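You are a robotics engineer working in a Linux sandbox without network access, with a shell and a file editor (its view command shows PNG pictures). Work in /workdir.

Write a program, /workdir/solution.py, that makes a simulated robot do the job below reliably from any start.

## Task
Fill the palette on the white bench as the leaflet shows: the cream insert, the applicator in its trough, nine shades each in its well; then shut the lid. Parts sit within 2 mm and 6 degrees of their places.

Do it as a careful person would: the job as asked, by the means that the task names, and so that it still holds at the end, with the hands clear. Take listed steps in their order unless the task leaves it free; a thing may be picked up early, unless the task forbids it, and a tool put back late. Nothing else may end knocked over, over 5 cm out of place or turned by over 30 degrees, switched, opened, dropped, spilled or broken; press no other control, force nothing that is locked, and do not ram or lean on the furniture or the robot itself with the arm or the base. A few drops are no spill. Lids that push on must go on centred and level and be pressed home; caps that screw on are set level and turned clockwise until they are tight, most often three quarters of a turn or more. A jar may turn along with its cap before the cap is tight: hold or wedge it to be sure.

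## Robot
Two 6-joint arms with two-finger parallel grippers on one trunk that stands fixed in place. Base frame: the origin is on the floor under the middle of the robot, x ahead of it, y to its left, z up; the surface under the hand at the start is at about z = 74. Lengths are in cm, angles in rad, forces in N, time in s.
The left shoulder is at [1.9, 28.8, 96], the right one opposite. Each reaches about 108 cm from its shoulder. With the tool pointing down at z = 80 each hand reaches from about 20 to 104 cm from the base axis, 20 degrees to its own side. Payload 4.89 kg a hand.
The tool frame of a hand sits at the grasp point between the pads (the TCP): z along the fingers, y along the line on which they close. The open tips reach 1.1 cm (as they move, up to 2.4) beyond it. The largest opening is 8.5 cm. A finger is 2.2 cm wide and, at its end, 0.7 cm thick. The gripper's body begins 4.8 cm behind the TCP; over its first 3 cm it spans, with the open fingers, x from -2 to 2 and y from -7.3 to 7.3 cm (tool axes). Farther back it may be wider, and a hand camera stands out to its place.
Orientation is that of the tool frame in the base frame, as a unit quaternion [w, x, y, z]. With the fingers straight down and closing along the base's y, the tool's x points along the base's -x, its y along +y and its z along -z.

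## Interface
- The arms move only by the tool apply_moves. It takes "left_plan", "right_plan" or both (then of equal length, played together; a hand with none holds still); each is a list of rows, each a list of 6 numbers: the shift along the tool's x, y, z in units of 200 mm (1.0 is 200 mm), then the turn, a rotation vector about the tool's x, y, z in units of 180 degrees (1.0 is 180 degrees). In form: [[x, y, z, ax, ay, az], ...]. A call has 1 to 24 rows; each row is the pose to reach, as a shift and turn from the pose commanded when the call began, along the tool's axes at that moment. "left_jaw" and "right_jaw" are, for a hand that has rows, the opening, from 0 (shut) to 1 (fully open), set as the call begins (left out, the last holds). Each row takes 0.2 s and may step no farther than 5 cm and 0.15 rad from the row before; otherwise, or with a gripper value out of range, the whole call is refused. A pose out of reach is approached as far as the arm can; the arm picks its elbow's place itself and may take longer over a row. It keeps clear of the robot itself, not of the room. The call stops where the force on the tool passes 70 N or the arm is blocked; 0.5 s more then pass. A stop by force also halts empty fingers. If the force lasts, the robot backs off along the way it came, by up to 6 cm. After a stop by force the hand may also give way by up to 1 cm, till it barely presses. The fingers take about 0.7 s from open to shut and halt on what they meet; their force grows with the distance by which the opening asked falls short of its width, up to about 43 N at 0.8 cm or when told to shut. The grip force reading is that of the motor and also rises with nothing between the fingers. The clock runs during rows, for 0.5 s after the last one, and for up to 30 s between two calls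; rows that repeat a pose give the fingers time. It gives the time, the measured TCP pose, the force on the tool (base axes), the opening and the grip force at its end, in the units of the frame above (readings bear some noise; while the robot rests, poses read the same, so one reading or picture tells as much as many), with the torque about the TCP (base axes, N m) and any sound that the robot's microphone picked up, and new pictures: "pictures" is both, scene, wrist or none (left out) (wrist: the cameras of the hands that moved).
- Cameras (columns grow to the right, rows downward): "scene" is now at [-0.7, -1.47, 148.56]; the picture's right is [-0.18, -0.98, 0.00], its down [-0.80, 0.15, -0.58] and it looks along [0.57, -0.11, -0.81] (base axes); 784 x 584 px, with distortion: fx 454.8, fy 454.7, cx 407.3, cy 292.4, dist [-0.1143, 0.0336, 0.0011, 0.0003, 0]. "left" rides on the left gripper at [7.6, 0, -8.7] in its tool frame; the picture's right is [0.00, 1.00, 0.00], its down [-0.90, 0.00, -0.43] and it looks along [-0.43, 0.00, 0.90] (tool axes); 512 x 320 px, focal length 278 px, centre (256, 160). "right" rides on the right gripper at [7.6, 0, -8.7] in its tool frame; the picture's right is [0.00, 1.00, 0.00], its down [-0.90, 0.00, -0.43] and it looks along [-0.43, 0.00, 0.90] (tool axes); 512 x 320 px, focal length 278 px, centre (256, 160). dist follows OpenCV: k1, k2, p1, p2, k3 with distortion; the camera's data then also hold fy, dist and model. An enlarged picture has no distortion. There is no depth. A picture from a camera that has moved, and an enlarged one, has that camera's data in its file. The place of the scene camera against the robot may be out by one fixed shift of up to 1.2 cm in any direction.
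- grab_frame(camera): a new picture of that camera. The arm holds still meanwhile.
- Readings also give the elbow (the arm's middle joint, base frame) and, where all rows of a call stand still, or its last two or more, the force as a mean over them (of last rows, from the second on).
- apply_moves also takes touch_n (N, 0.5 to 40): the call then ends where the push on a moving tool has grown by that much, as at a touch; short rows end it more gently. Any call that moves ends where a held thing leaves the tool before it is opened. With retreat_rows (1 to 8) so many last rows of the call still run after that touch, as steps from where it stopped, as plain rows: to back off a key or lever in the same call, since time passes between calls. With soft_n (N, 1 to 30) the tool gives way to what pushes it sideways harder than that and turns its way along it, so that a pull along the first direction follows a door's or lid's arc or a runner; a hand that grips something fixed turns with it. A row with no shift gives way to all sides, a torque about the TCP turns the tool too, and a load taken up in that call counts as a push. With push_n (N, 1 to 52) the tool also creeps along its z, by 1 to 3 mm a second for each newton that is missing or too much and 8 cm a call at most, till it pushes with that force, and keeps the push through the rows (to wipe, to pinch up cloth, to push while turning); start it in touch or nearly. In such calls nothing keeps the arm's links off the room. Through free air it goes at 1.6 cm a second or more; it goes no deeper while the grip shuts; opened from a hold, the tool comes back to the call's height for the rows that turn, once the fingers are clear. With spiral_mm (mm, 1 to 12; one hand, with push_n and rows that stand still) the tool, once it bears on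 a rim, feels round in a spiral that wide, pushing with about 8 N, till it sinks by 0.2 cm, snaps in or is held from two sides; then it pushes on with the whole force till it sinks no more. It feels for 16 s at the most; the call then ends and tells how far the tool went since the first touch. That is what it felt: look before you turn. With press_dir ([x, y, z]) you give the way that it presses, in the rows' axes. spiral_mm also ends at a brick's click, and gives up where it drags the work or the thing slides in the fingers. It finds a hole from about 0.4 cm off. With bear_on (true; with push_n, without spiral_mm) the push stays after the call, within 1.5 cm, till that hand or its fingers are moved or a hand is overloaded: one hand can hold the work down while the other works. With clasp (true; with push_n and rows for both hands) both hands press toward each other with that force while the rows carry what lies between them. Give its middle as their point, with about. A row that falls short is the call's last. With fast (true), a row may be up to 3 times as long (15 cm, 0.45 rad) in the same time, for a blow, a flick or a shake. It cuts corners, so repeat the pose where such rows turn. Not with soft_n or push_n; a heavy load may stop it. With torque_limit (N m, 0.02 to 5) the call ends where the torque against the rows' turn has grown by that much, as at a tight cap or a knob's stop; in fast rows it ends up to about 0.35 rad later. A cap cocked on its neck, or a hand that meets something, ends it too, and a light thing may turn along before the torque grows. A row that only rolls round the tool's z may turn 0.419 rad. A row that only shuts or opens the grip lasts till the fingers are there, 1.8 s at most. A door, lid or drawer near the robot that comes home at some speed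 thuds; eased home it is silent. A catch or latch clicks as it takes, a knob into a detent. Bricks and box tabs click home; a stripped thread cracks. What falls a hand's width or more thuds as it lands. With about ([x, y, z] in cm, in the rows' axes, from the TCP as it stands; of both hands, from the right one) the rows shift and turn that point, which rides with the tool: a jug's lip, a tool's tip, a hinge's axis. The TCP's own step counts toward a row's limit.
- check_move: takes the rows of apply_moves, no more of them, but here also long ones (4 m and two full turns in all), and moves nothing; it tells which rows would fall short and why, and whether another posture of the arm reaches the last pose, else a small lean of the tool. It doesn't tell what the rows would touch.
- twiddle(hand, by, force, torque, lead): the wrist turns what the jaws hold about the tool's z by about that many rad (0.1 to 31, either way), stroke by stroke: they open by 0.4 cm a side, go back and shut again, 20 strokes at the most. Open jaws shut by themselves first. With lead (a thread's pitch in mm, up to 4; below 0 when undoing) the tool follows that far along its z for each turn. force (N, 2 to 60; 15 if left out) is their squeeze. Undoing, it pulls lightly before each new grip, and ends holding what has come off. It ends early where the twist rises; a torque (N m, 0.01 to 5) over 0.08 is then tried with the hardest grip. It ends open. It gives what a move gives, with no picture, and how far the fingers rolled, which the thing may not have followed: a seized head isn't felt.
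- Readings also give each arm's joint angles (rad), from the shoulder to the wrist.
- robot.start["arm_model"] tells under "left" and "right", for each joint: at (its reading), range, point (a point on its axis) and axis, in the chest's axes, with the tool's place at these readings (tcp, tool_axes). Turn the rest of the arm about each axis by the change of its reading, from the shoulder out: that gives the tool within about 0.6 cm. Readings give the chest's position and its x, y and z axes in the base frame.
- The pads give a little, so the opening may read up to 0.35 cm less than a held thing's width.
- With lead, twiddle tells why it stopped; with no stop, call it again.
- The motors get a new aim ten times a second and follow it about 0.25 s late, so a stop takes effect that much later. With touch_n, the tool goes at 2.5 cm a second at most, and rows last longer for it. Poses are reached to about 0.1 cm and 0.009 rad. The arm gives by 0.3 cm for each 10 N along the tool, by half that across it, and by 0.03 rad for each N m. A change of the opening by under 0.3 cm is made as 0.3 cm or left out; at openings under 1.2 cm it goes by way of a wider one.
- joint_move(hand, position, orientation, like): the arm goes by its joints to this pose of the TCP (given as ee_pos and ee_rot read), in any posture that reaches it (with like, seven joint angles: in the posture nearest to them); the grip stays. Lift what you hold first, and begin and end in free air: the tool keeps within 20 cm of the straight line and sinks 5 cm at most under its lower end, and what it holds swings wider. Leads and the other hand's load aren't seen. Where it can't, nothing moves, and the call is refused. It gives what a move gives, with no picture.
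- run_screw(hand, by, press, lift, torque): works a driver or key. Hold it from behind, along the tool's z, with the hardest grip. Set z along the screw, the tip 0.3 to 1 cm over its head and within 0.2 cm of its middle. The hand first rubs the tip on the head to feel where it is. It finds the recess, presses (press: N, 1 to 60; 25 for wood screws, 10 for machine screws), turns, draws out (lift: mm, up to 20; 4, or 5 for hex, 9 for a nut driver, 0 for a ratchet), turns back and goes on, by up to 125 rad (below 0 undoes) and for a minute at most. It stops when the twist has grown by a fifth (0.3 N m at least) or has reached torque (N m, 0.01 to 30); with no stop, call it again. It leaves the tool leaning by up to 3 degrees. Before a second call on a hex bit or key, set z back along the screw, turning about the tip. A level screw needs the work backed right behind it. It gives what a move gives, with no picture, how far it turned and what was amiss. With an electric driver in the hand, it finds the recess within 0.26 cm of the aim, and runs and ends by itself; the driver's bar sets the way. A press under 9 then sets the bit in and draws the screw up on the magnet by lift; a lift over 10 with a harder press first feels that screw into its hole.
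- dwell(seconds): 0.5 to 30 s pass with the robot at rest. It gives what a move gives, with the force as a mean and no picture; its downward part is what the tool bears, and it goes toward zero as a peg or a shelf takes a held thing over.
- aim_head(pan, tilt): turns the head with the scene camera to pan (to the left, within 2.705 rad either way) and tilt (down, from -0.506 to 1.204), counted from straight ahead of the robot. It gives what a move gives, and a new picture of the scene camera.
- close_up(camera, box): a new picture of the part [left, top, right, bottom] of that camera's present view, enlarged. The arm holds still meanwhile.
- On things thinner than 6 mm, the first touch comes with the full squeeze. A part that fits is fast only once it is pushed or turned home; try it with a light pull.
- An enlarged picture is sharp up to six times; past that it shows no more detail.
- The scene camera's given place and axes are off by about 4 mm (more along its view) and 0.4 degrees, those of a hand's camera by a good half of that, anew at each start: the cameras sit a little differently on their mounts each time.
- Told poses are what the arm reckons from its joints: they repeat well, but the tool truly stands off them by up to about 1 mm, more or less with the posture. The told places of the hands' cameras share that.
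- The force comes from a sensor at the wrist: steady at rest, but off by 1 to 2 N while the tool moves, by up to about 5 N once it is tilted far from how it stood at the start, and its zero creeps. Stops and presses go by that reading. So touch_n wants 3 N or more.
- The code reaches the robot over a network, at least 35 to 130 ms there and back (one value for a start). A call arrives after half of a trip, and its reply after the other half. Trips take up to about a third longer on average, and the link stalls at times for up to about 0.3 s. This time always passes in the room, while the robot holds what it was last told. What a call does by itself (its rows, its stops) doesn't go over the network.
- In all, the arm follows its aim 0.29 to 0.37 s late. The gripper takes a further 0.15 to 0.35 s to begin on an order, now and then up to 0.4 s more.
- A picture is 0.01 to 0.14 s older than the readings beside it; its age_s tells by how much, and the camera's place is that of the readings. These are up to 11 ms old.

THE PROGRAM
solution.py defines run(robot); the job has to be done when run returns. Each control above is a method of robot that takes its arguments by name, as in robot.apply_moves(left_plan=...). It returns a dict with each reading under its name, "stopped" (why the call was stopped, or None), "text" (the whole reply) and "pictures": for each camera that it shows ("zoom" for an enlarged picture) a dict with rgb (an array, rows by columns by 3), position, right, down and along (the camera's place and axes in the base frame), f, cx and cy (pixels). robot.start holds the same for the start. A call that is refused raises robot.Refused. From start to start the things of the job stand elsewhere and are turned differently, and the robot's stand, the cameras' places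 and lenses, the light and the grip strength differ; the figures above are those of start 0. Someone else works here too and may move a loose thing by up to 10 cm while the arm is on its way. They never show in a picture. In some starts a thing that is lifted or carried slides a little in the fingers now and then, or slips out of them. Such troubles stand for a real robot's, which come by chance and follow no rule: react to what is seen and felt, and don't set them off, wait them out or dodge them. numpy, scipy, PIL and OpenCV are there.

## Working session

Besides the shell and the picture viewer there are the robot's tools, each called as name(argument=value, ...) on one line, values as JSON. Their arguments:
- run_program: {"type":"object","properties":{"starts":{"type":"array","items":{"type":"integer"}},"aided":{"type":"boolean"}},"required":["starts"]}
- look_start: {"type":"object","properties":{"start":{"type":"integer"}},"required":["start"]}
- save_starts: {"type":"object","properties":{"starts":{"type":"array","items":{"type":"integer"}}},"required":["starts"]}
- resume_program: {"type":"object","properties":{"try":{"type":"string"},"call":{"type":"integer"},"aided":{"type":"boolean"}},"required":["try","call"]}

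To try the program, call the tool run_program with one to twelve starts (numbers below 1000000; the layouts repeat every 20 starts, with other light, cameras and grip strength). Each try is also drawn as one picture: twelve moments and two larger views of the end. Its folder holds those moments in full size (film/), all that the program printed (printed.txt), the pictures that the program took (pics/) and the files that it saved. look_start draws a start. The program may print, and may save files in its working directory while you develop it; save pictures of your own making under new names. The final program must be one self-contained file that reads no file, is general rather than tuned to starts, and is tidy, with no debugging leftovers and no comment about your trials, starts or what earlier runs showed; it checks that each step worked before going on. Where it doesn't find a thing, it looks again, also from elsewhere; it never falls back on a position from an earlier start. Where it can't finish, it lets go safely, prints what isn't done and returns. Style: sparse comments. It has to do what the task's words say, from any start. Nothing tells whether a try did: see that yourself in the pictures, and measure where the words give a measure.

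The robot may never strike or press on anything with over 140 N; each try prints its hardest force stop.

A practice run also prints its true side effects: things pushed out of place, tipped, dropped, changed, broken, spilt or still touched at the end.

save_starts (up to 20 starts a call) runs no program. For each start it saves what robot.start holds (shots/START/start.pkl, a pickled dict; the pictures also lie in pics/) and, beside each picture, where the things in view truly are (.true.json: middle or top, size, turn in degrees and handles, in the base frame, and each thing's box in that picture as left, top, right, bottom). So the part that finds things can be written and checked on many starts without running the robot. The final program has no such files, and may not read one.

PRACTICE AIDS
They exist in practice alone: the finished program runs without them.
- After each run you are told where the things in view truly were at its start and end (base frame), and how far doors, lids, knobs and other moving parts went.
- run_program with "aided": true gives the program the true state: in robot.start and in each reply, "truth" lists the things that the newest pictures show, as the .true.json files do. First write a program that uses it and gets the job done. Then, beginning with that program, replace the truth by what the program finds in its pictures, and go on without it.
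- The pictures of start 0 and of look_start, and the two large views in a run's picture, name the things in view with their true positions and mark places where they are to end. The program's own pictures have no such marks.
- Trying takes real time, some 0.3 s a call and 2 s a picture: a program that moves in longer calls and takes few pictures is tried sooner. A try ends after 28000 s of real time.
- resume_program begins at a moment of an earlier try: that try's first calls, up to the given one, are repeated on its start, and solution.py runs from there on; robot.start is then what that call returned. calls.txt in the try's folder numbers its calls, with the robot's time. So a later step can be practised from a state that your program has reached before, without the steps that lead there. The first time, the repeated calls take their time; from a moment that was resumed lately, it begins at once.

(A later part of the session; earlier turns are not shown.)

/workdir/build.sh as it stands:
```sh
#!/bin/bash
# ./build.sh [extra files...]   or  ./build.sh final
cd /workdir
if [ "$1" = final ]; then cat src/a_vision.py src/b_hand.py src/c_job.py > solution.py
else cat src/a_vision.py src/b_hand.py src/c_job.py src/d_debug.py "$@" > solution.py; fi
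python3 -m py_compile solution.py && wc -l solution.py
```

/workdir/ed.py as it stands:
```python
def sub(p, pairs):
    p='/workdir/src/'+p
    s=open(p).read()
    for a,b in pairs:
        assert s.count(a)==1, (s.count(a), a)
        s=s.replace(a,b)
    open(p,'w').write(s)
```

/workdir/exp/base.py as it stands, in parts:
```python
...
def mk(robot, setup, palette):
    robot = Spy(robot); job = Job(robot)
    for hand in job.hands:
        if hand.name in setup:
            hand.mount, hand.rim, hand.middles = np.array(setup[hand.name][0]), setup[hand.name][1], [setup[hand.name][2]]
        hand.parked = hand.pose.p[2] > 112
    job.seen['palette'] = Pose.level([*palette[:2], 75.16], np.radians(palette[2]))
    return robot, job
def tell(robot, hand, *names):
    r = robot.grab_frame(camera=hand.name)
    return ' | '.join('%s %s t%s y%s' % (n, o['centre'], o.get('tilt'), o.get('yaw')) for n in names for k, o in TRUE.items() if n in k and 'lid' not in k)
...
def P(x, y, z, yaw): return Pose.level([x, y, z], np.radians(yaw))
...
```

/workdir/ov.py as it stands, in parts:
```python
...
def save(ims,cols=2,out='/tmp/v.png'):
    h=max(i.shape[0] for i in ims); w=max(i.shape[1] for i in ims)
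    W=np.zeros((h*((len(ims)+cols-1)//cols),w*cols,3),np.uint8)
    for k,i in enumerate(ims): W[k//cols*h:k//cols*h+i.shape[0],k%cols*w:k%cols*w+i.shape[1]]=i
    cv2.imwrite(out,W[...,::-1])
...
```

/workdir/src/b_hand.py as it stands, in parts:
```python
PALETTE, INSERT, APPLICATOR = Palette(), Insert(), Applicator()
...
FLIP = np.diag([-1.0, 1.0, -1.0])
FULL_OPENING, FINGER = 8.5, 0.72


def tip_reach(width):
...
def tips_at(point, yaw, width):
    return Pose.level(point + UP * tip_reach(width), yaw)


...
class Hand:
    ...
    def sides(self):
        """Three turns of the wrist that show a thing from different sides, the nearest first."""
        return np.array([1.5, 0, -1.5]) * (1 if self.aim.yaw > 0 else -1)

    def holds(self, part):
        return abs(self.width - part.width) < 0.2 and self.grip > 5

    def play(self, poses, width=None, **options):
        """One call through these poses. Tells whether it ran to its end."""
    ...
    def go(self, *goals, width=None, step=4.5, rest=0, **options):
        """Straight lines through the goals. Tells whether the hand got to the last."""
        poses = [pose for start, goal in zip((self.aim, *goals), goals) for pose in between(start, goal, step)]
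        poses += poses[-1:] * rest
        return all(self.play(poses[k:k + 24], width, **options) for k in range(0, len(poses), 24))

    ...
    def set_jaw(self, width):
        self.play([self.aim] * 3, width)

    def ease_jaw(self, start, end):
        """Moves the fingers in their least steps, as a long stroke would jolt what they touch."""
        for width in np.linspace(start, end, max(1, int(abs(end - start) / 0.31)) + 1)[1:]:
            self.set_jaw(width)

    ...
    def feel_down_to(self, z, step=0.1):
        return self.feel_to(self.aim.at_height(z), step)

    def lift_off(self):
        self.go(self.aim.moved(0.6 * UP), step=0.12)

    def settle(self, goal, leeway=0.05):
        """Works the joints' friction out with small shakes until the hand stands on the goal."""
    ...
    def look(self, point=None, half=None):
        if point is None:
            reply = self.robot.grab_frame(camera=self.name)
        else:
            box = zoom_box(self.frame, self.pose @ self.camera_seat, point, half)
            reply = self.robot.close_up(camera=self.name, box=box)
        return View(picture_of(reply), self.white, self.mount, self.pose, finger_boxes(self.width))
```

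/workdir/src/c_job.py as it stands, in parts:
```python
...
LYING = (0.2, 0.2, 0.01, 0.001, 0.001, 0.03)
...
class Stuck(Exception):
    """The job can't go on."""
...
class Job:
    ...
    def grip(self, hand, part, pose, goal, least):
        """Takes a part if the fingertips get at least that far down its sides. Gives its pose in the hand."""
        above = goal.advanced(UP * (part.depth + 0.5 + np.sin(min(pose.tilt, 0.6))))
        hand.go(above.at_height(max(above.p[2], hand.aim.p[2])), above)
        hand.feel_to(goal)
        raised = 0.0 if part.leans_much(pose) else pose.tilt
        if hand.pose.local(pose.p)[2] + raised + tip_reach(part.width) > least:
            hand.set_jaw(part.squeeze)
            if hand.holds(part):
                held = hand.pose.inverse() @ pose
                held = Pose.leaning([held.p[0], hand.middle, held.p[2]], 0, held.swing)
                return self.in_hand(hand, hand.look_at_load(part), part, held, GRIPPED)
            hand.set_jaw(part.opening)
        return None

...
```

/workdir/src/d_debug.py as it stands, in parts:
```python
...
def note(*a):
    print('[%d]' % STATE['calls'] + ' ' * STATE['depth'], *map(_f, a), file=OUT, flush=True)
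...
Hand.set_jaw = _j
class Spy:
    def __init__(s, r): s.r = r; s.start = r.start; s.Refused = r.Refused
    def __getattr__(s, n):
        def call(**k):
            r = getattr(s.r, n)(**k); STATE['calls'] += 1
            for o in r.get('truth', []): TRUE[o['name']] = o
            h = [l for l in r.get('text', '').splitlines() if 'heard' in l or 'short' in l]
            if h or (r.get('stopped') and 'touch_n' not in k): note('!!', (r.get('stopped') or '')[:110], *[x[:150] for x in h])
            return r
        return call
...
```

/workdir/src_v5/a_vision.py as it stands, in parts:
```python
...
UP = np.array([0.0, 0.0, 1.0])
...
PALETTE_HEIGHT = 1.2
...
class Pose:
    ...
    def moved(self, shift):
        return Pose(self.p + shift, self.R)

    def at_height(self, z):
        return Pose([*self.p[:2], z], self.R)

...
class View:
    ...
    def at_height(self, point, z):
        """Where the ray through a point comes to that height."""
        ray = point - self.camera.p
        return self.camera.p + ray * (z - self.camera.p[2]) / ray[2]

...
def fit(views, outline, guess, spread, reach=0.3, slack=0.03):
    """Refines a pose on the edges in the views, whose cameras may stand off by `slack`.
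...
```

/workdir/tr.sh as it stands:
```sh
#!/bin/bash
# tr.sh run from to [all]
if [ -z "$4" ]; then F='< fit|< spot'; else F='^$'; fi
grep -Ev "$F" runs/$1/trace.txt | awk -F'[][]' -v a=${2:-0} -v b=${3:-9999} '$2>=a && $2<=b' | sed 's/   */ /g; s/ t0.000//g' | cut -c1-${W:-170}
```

```bash
cd /workdir && W=200 ./tr.sh 044_start116 0 60 | head -80
```

```text
[2] > survey (palette insert applicator ivory peach lemon pink coral marigold lilac berry cocoa)
[8] > lies_there applicator <64.62 31.00 75.40 y80.0>
[12] < lies_there -> True
[12] < survey -> True
[12] > fill insert False
[13] > prepare right
[15] < measure_palette right -> V8
[18] < feel_to right <50.96 8.19 76.69 y-75.6 t0.003> 0.10 -> True
[18] < touch_front right 0.00 -> 75.17
[28] < calibrate ((V9 <52.13 2.90 75.17 y-164.0>) (V10 <52.42 2.32 75.17 y-164.0>) (V11 <52.42 2.90 75.17 y-164.0>) (V12 <52.42 2.90 75.17 y-168.0>)) <52.42 2.61 75.17 y-165.6> -> ([-0.216 0.188 0.041
[28] < prepare -> None
[28] > locate right insert -1.47 False
[30] < locate -> (V13)
[33] < measure insert (V13 V14) (<60.05 -27.72 75.60 y6.6 t0.004>) -> (<60.03 -27.75 75.62 y6.6 t0.005> 1.00)
[33] < on_perch right insert V14 <60.03 -27.75 75.62 y6.6 t0.005> -> <60.01 -27.79 75.59 y6.6 t0.001>
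[35] < feel_to right <60.01 -27.79 77.16 y-83.4> -> False
[36] jaw 3.65 -> 4.05 18.40 lift 0.00 <60.05 -27.74 77.17 y-83.5 t0.006>
[37] < in_hand right V15 insert <0.06 0.00 -1.58 y-0.0 t0.007> (0.07 0.06 0.01 0.00 0.01 0.02) -> <0.06 0.01 -1.57 y-0.1 t0.009>
[37] TRUE held insert [ 0.074 0.042 -1.52 ] tilt 0 est <0.06 0.01 -1.57 y-0.1 t0.009>
[37] < grip right insert <60.01 -27.79 75.59 y6.6 t0.001> <60.01 -27.79 77.16 y-83.4> 0.24 -> <0.06 0.01 -1.57 y-0.1 t0.009>
[38] < route right <52.83 1.46 78.79 y14.4> arr -> (<46.45 -25.90 78.82 y14.4> <40.40 -2.16 78.82 y14.4> <52.83 1.46 78.79 y14.4>)
[40] !! stopped in row 10 (right hand): the held thing left the tool; the commanded pose is now the measured one
[40] < put_in right insert <0.06 0.01 -1.57 y-0.1 t0.009> -> None
[42] jaw 4.80 -> 4.79 0.10 lift -0.50 <40.29 -2.21 79.39 y14.3 t0.004>
[42] > locate right insert 0.25 True
[49] < measure insert (V16 V17 V18) (<40.41 -2.41 74.47 y15.0> <40.43 -2.78 75.07 y15.0> <40.45 -3.15 75.67 y15.0> <40.58 -2.59 74.47 y15.0 t0.150> <40.59 -2.95 75.07 y15.0 t0.150> <40.61 -3.31 75.67 
[49] < locate -> (V16 V17 V18)
[52] < measure insert (V16 V17 V18 V19) (<40.45 -2.28 74.34 y14.1 t0.004>) -> (<40.43 -2.30 74.35 y14.1 t0.005> 1.00)
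[52] < on_perch right insert V19 <40.43 -2.30 74.35 y14.1 t0.005> -> <40.43 -2.30 74.35 y14.1 t0.005>
[54] < feel_to right <40.44 -2.31 75.92 y14.1> -> True
[55] jaw 3.65 -> 3.81 19.10 lift 7.80 <40.44 -2.27 76.42 y14.1 t0.004>
[56] jaw 4.80 -> 4.83 0.00 lift -0.10 <40.42 -2.24 76.57 y14.1 t0.002>
[56] < grip right insert <40.43 -2.30 74.35 y14.1 t0.005> <40.44 -2.31 75.92 y14.1> 0.24 -> None
[56] > locate right insert 0.25 True
```

```bash
cd /workdir && python3 - <<'E'
from PIL import Image
fs=['072_zoom','079_zoom','087_zoom','103_zoom']
W=Image.new('RGB',(1280,800))
for k,f in enumerate(fs):
    im=Image.open(f'runs/045_start116/pics/{f}.png').convert('RGB').resize((640,400))
    W.paste(im,((k%2)*640,(k//2)*400))
W.save('/tmp/v.png')
E
```

```text
(no output)
```

View /tmp/v.png

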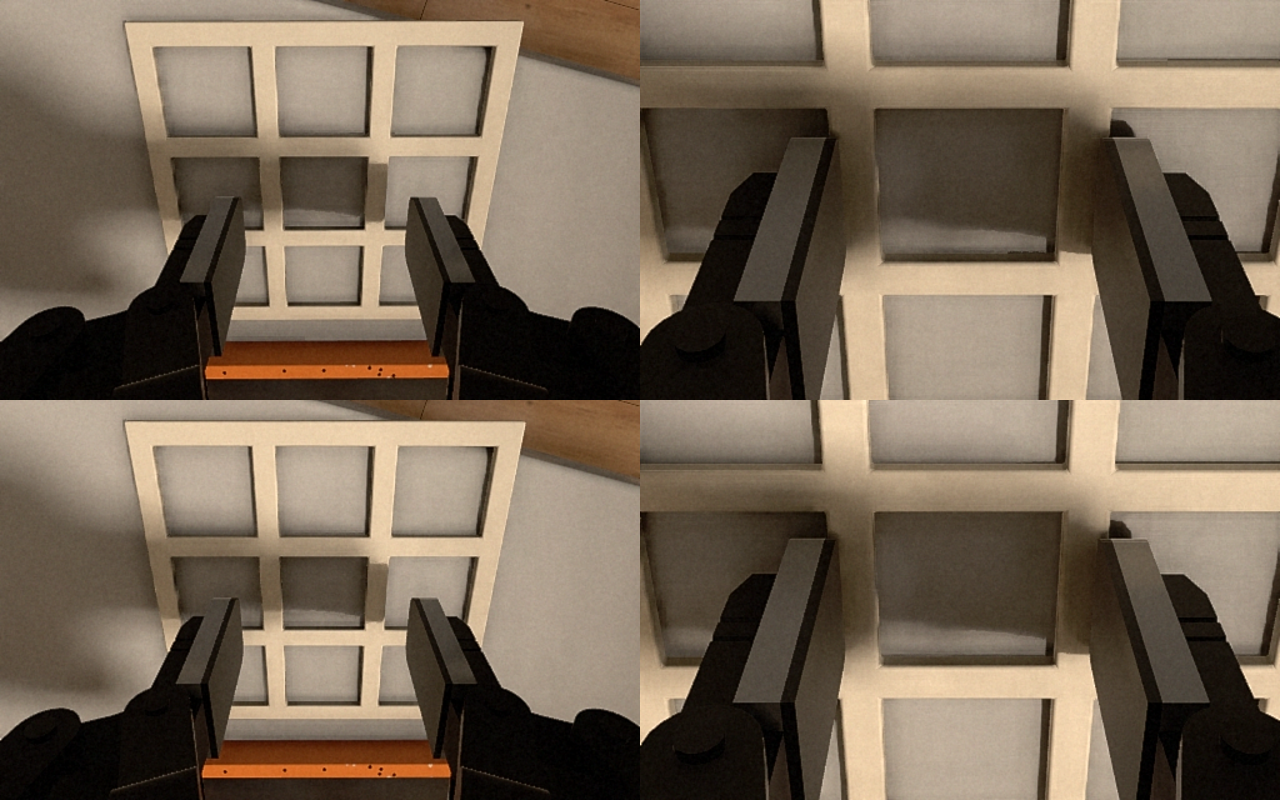

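```bash
cd /workdir && cat > exp/e11.py <<'E'
SET = dict(right=([-0.216, 0.188, 0.041, 0.002, 0, 0.003], 75.17, 0.0))
def experiment(robot):
    robot, job = mk(robot, SET, (52.6, 2.5, -166))
    hand = job.hands[1]; part = INSERT
    job.seen['insert'] = P(40.43, -2.3, 74.33, 14.1)
    def st(tag): print('  ', tag, 'w %.2f g %.0f F %.1f z %.2f aim %.2f tips %.2f' % (hand.width, hand.grip, hand.lift, hand.pose.p[2], hand.aim.p[2], hand.tips), hand.stopped and 'STOP' or '')
    for name, dy, opening, widths, push in [('light 3.95', 0, 4.6, [3.95], 0), ('light 3.85', 0, 4.6, [3.85], 0), ('rib .3', 1.7, 1.5, [0.3], 0), ('rib .5', 1.7, 1.5, [0.5], 0),
                                      ('push', 0, 4.6, [3.75], 15), ('rib push', 1.7, 1.5, [0.3], 15), ('rib shut', 1.7, 1.5, [0.0], 0)]:
        print(name)
        pose = job.seen['insert']
        above = tips_at(pose.p + 1.5 * UP, pose.yaw, part.opening)
        hand.go(above.at_height(max(hand.aim.p[2], above.p[2])), above, width=part.opening, rest=1)
        near = hand.look(pose.p, 6.5)
        pose, share = fit([near], part.outline, pose, LYING, 0.6); job.seen['insert'] = pose
        above = tips_at(pose([0, dy, 0.6]), pose.yaw, opening)
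        hand.go(above, width=opening, rest=4); hand.settle(above)
        hand.feel_down_to(above.p[2] - 1.4); st('touch')
        for w in widths:
            if push: hand.play([hand.aim] * 5, push_n=push); st('push'); hand.play([hand.aim] * 5, w, push_n=push)
            else: hand.set_jaw(w)
            st('jaw')
        hand.look(pose.p, 3)
        z = hand.aim.p[2]
        hand.go(hand.aim.moved(1.5 * UP), step=0.15, rest=2); st('lifted'); print('  ', tell(robot, hand, 'insert'))
        hand.feel_down_to(z); hand.set_jaw(opening); hand.lift_off()
E
./build.sh exp/base.py exp/e11.py
```

```text
1639 solution.py
```

resume_program(try="044_start116", call=52, aided=true)

```text
start 116: the program ran to its end; ended at 271 s after 106 calls; force stops 2, the hardest at 70 N; side effects: none; picture: runs/046_start116/film.png
truly, at the start (base frame, cm): papaya palette middle [52.6, 2.5, 74.6], turned -166.0 degrees; nine well insert middle [60.0, -27.8, 75.4], turned -83.0 degrees; square ivory matte pan middle [48.9, 40.9, 75.5], turned -100.0 degrees; round peach metallic pan middle [50.7, -28.9, 75.5], turned -83.0 degrees; square lemon shimmer pan middle [43.9, -22.9, 75.5], turned -83.0 degrees; square pink metallic pan middle [52.6, 26.5, 75.5], turned -100.0 degrees; round coral red matte pan middle [47.8, 34.2, 75.5], turned -100.0 degrees; square marigold satin pan middle [45.5, -36.4, 75.5], turned -83.0 degrees; square lilac matte pan middle [54.9, 39.9, 75.5], turned -100.0 degrees; round berry glitter pan middle [49.9, -22.2, 75.5], turned -83.0 degrees; round cocoa satin pan middle [46.7, 27.5, 75.5], turned -100.0 degrees; sponge applicator middle [63.3, 31.6, 75.6], turned 170.0 degrees; left eyeshadow tray middle [57.3, 32.6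, 74.8], turned -100.0 degrees; square fern shimmer pan middle [53.7, 33.2, 75.5], turned -100.0 degrees; square lagoon matte pan middle [51.5, -35.7, 75.5], turned -83.0 degrees; right eyeshadow tray middle [54.2, -28.5, 74.6], turned -83.0 degrees
truly, at the end (base frame, cm): papaya palette middle [52.6, 2.5, 74.6], turned -166.0 degrees; nine well insert middle [40.7, -3.7, 74.1], turned 12.0 degrees; square ivory matte pan middle [48.9, 40.9, 75.5], turned -100.0 degrees; round peach metallic pan middle [50.7, -28.9, 75.5], turned -83.0 degrees; square lemon shimmer pan middle [43.9, -22.9, 75.5], turned -83.0 degrees; square pink metallic pan middle [52.6, 26.5, 75.5], turned -100.0 degrees; round coral red matte pan middle [47.8, 34.2, 75.5], turned -100.0 degrees; square marigold satin pan middle [45.5, -36.4, 75.5], turned -83.0 degrees; square lilac matte pan middle [54.9, 39.9, 75.5], turned -100.0 degrees; round berry glitter pan middle [49.9, -22.2, 75.5], turned -83.0 degrees; round cocoa satin pan middle [46.7, 27.5, 75.5], turned -100.0 degrees; sponge applicator middle [63.3, 31.6, 75.6], turned 170.0 degrees; papaya palette lid middle [55.8, -10.0, 79.7], turned to 140.0 degrees (shut 0.0, open 140.0); round cobalt metallic pan middle [44.7, -29.6, 75.5], turned -83.0 degrees; right eyeshadow tray middle [54.2, -28.5, 74.6], turned -83.0 degrees; square lagoon matte pan middle [51.5, -35.7, 75.5], turned -83.0 degrees
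truly, parts that move: papaya palette lid turns from 0 (shut) to 140 (open) degrees: 140 at the start, 140 to 140 on the way, 140 at the end
light 3.95
   touch w 4.28 g 0 F 2.8 z 76.19 aim 76.19 tips 74.00 STOP
   jaw w 4.05 g 8 F 3.6 z 76.22 aim 76.20 tips 74.00 
   lifted w 4.05 g 7 F -0.8 z 77.62 aim 77.66 tips 75.40 
   insert [40.5, -2.4, 75.5] t0 y14.0
light 3.85
   touch w 4.59 g 0 F 0.6 z 76.15 aim 76.15 tips 74.00 STOP
   jaw w 3.64 g 29 F 12.6 z 76.54 aim 76.34 tips 74.26 
   lifted w 3.88 g 0 F 4.0 z 76.49 aim 76.49 tips 74.24 STOP
   insert [40.6, -2.9, 74.1] t0 y13.0
rib .3
   touch w 1.50 g 0 F 0.8 z 76.42 aim 76.42 tips 73.99 STOP
   jaw w 0.00 g 0 F 1.2 z 76.68 aim 76.68 tips 74.29 STOP
   lifted w 0.20 g 0 F 0.0 z 77.10 aim 77.10 tips 74.71 STOP
   insert [40.6, -3.0, 74.1] t0 y13.0
rib .5
   touch w 1.50 g 0 F 0.6 z 76.43 aim 76.43 tips 74.00 STOP
   jaw w 0.61 g 0 F 1.0 z 76.69 aim 76.69 tips 74.29 STOP
   lifted w 0.61 g 0 F -0.5 z 78.18 aim 78.19 tips 75.78 
   insert [40.7, -3.3, 74.1] t0 y13.0
push
   touch w 4.49 g 0 F 0.7 z 76.17 aim 76.17 tips 74.01 STOP
   push w 4.56 g 3 F 15.5 z 76.15 aim 76.16 tips 74.00 
   jaw w 4.05 g 19 F 13.6 z 76.22 aim 76.19 tips 74.00 
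   lifted w 4.05 g 18 F -0.6 z 77.17 aim 77.43 tips 74.95 
   insert [40.7, -3.4, 75.1] t0 y13.0
rib push
   touch w 1.50 g 0 F 0.3 z 76.43 aim 76.43 tips 74.00 STOP
   push w 1.50 g 1 F 13.1 z 76.42 aim 76.42 tips 73.99 
   jaw w 0.51 g 34 F 15.3 z 76.50 aim 76.46 tips 74.10 
   lifted w 0.00 g 8 F -0.6 z 76.87 aim 76.87 tips 74.48 STOP
   insert [40.7, -3.6, 74.1] t0 y12.0
rib shut
   touch w 1.53 g 0 F 0.4 z 76.41 aim 76.41 tips 73.98 STOP
   jaw w 0.00 g 28 F 5.4 z 76.65 aim 76.65 tips 74.26 STOP
   lifted w 0.00 g 31 F -0.3 z 77.02 aim 77.02 tips 74.63 STOP
   insert [40.7, -3.7, 74.1] t0 y12.0
```

```bash
cd /workdir && cp -r src src_v6 && python3 - <<'E'
from ed import sub
sub('b_hand.py',[('''    def ease_jaw(self, start, end):''','''    def take(self, part):
        """Grips a part. Fingertips on the bench are pressed down meanwhile, or they would climb its sides."""
        if self.tips > self.rim - PALETTE_HEIGHT + 0.15:
            self.set_jaw(part.squeeze)
            return
        for width in (None, part.squeeze):
            self.play([self.aim] * 5, width, push_n=15)
        self.aim = self.pose.moved(-GIVE * self.lift * UP)
        self.go(self.pose, rest=1)

    def ease_jaw(self, start, end):'''),
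('FULL_OPENING, FINGER = 8.5, 0.72\n','FULL_OPENING, FINGER = 8.5, 0.72\nGIVE = 0.03  # cm for each N along the tool\n')])
sub('c_job.py',[('''            hand.set_jaw(part.squeeze)
            if hand.holds(part):''','''            hand.take(part)
            if hand.holds(part):''')])
sub('d_debug.py',[('''class Spy:''','''_take = Hand.take
def _t(self, part):
    _take(self, part); note('take', part, self.width, self.grip, 'lift', self.lift, self.pose)
Hand.take = _t
class Spy:''')])
E
cat > exp/dropins.py <<'E'

# ======== insert only
SEED, CHANCE = 5, 1.0
_fill = Job.fill
def _f1(self, part, fumbled):
    if part is not INSERT: raise Stuck('test over')
    _fill(self, part, fumbled)
Job.fill = _f1
E
./build.sh exp/drop.py exp/dropins.py
```

```text
1635 solution.py
```

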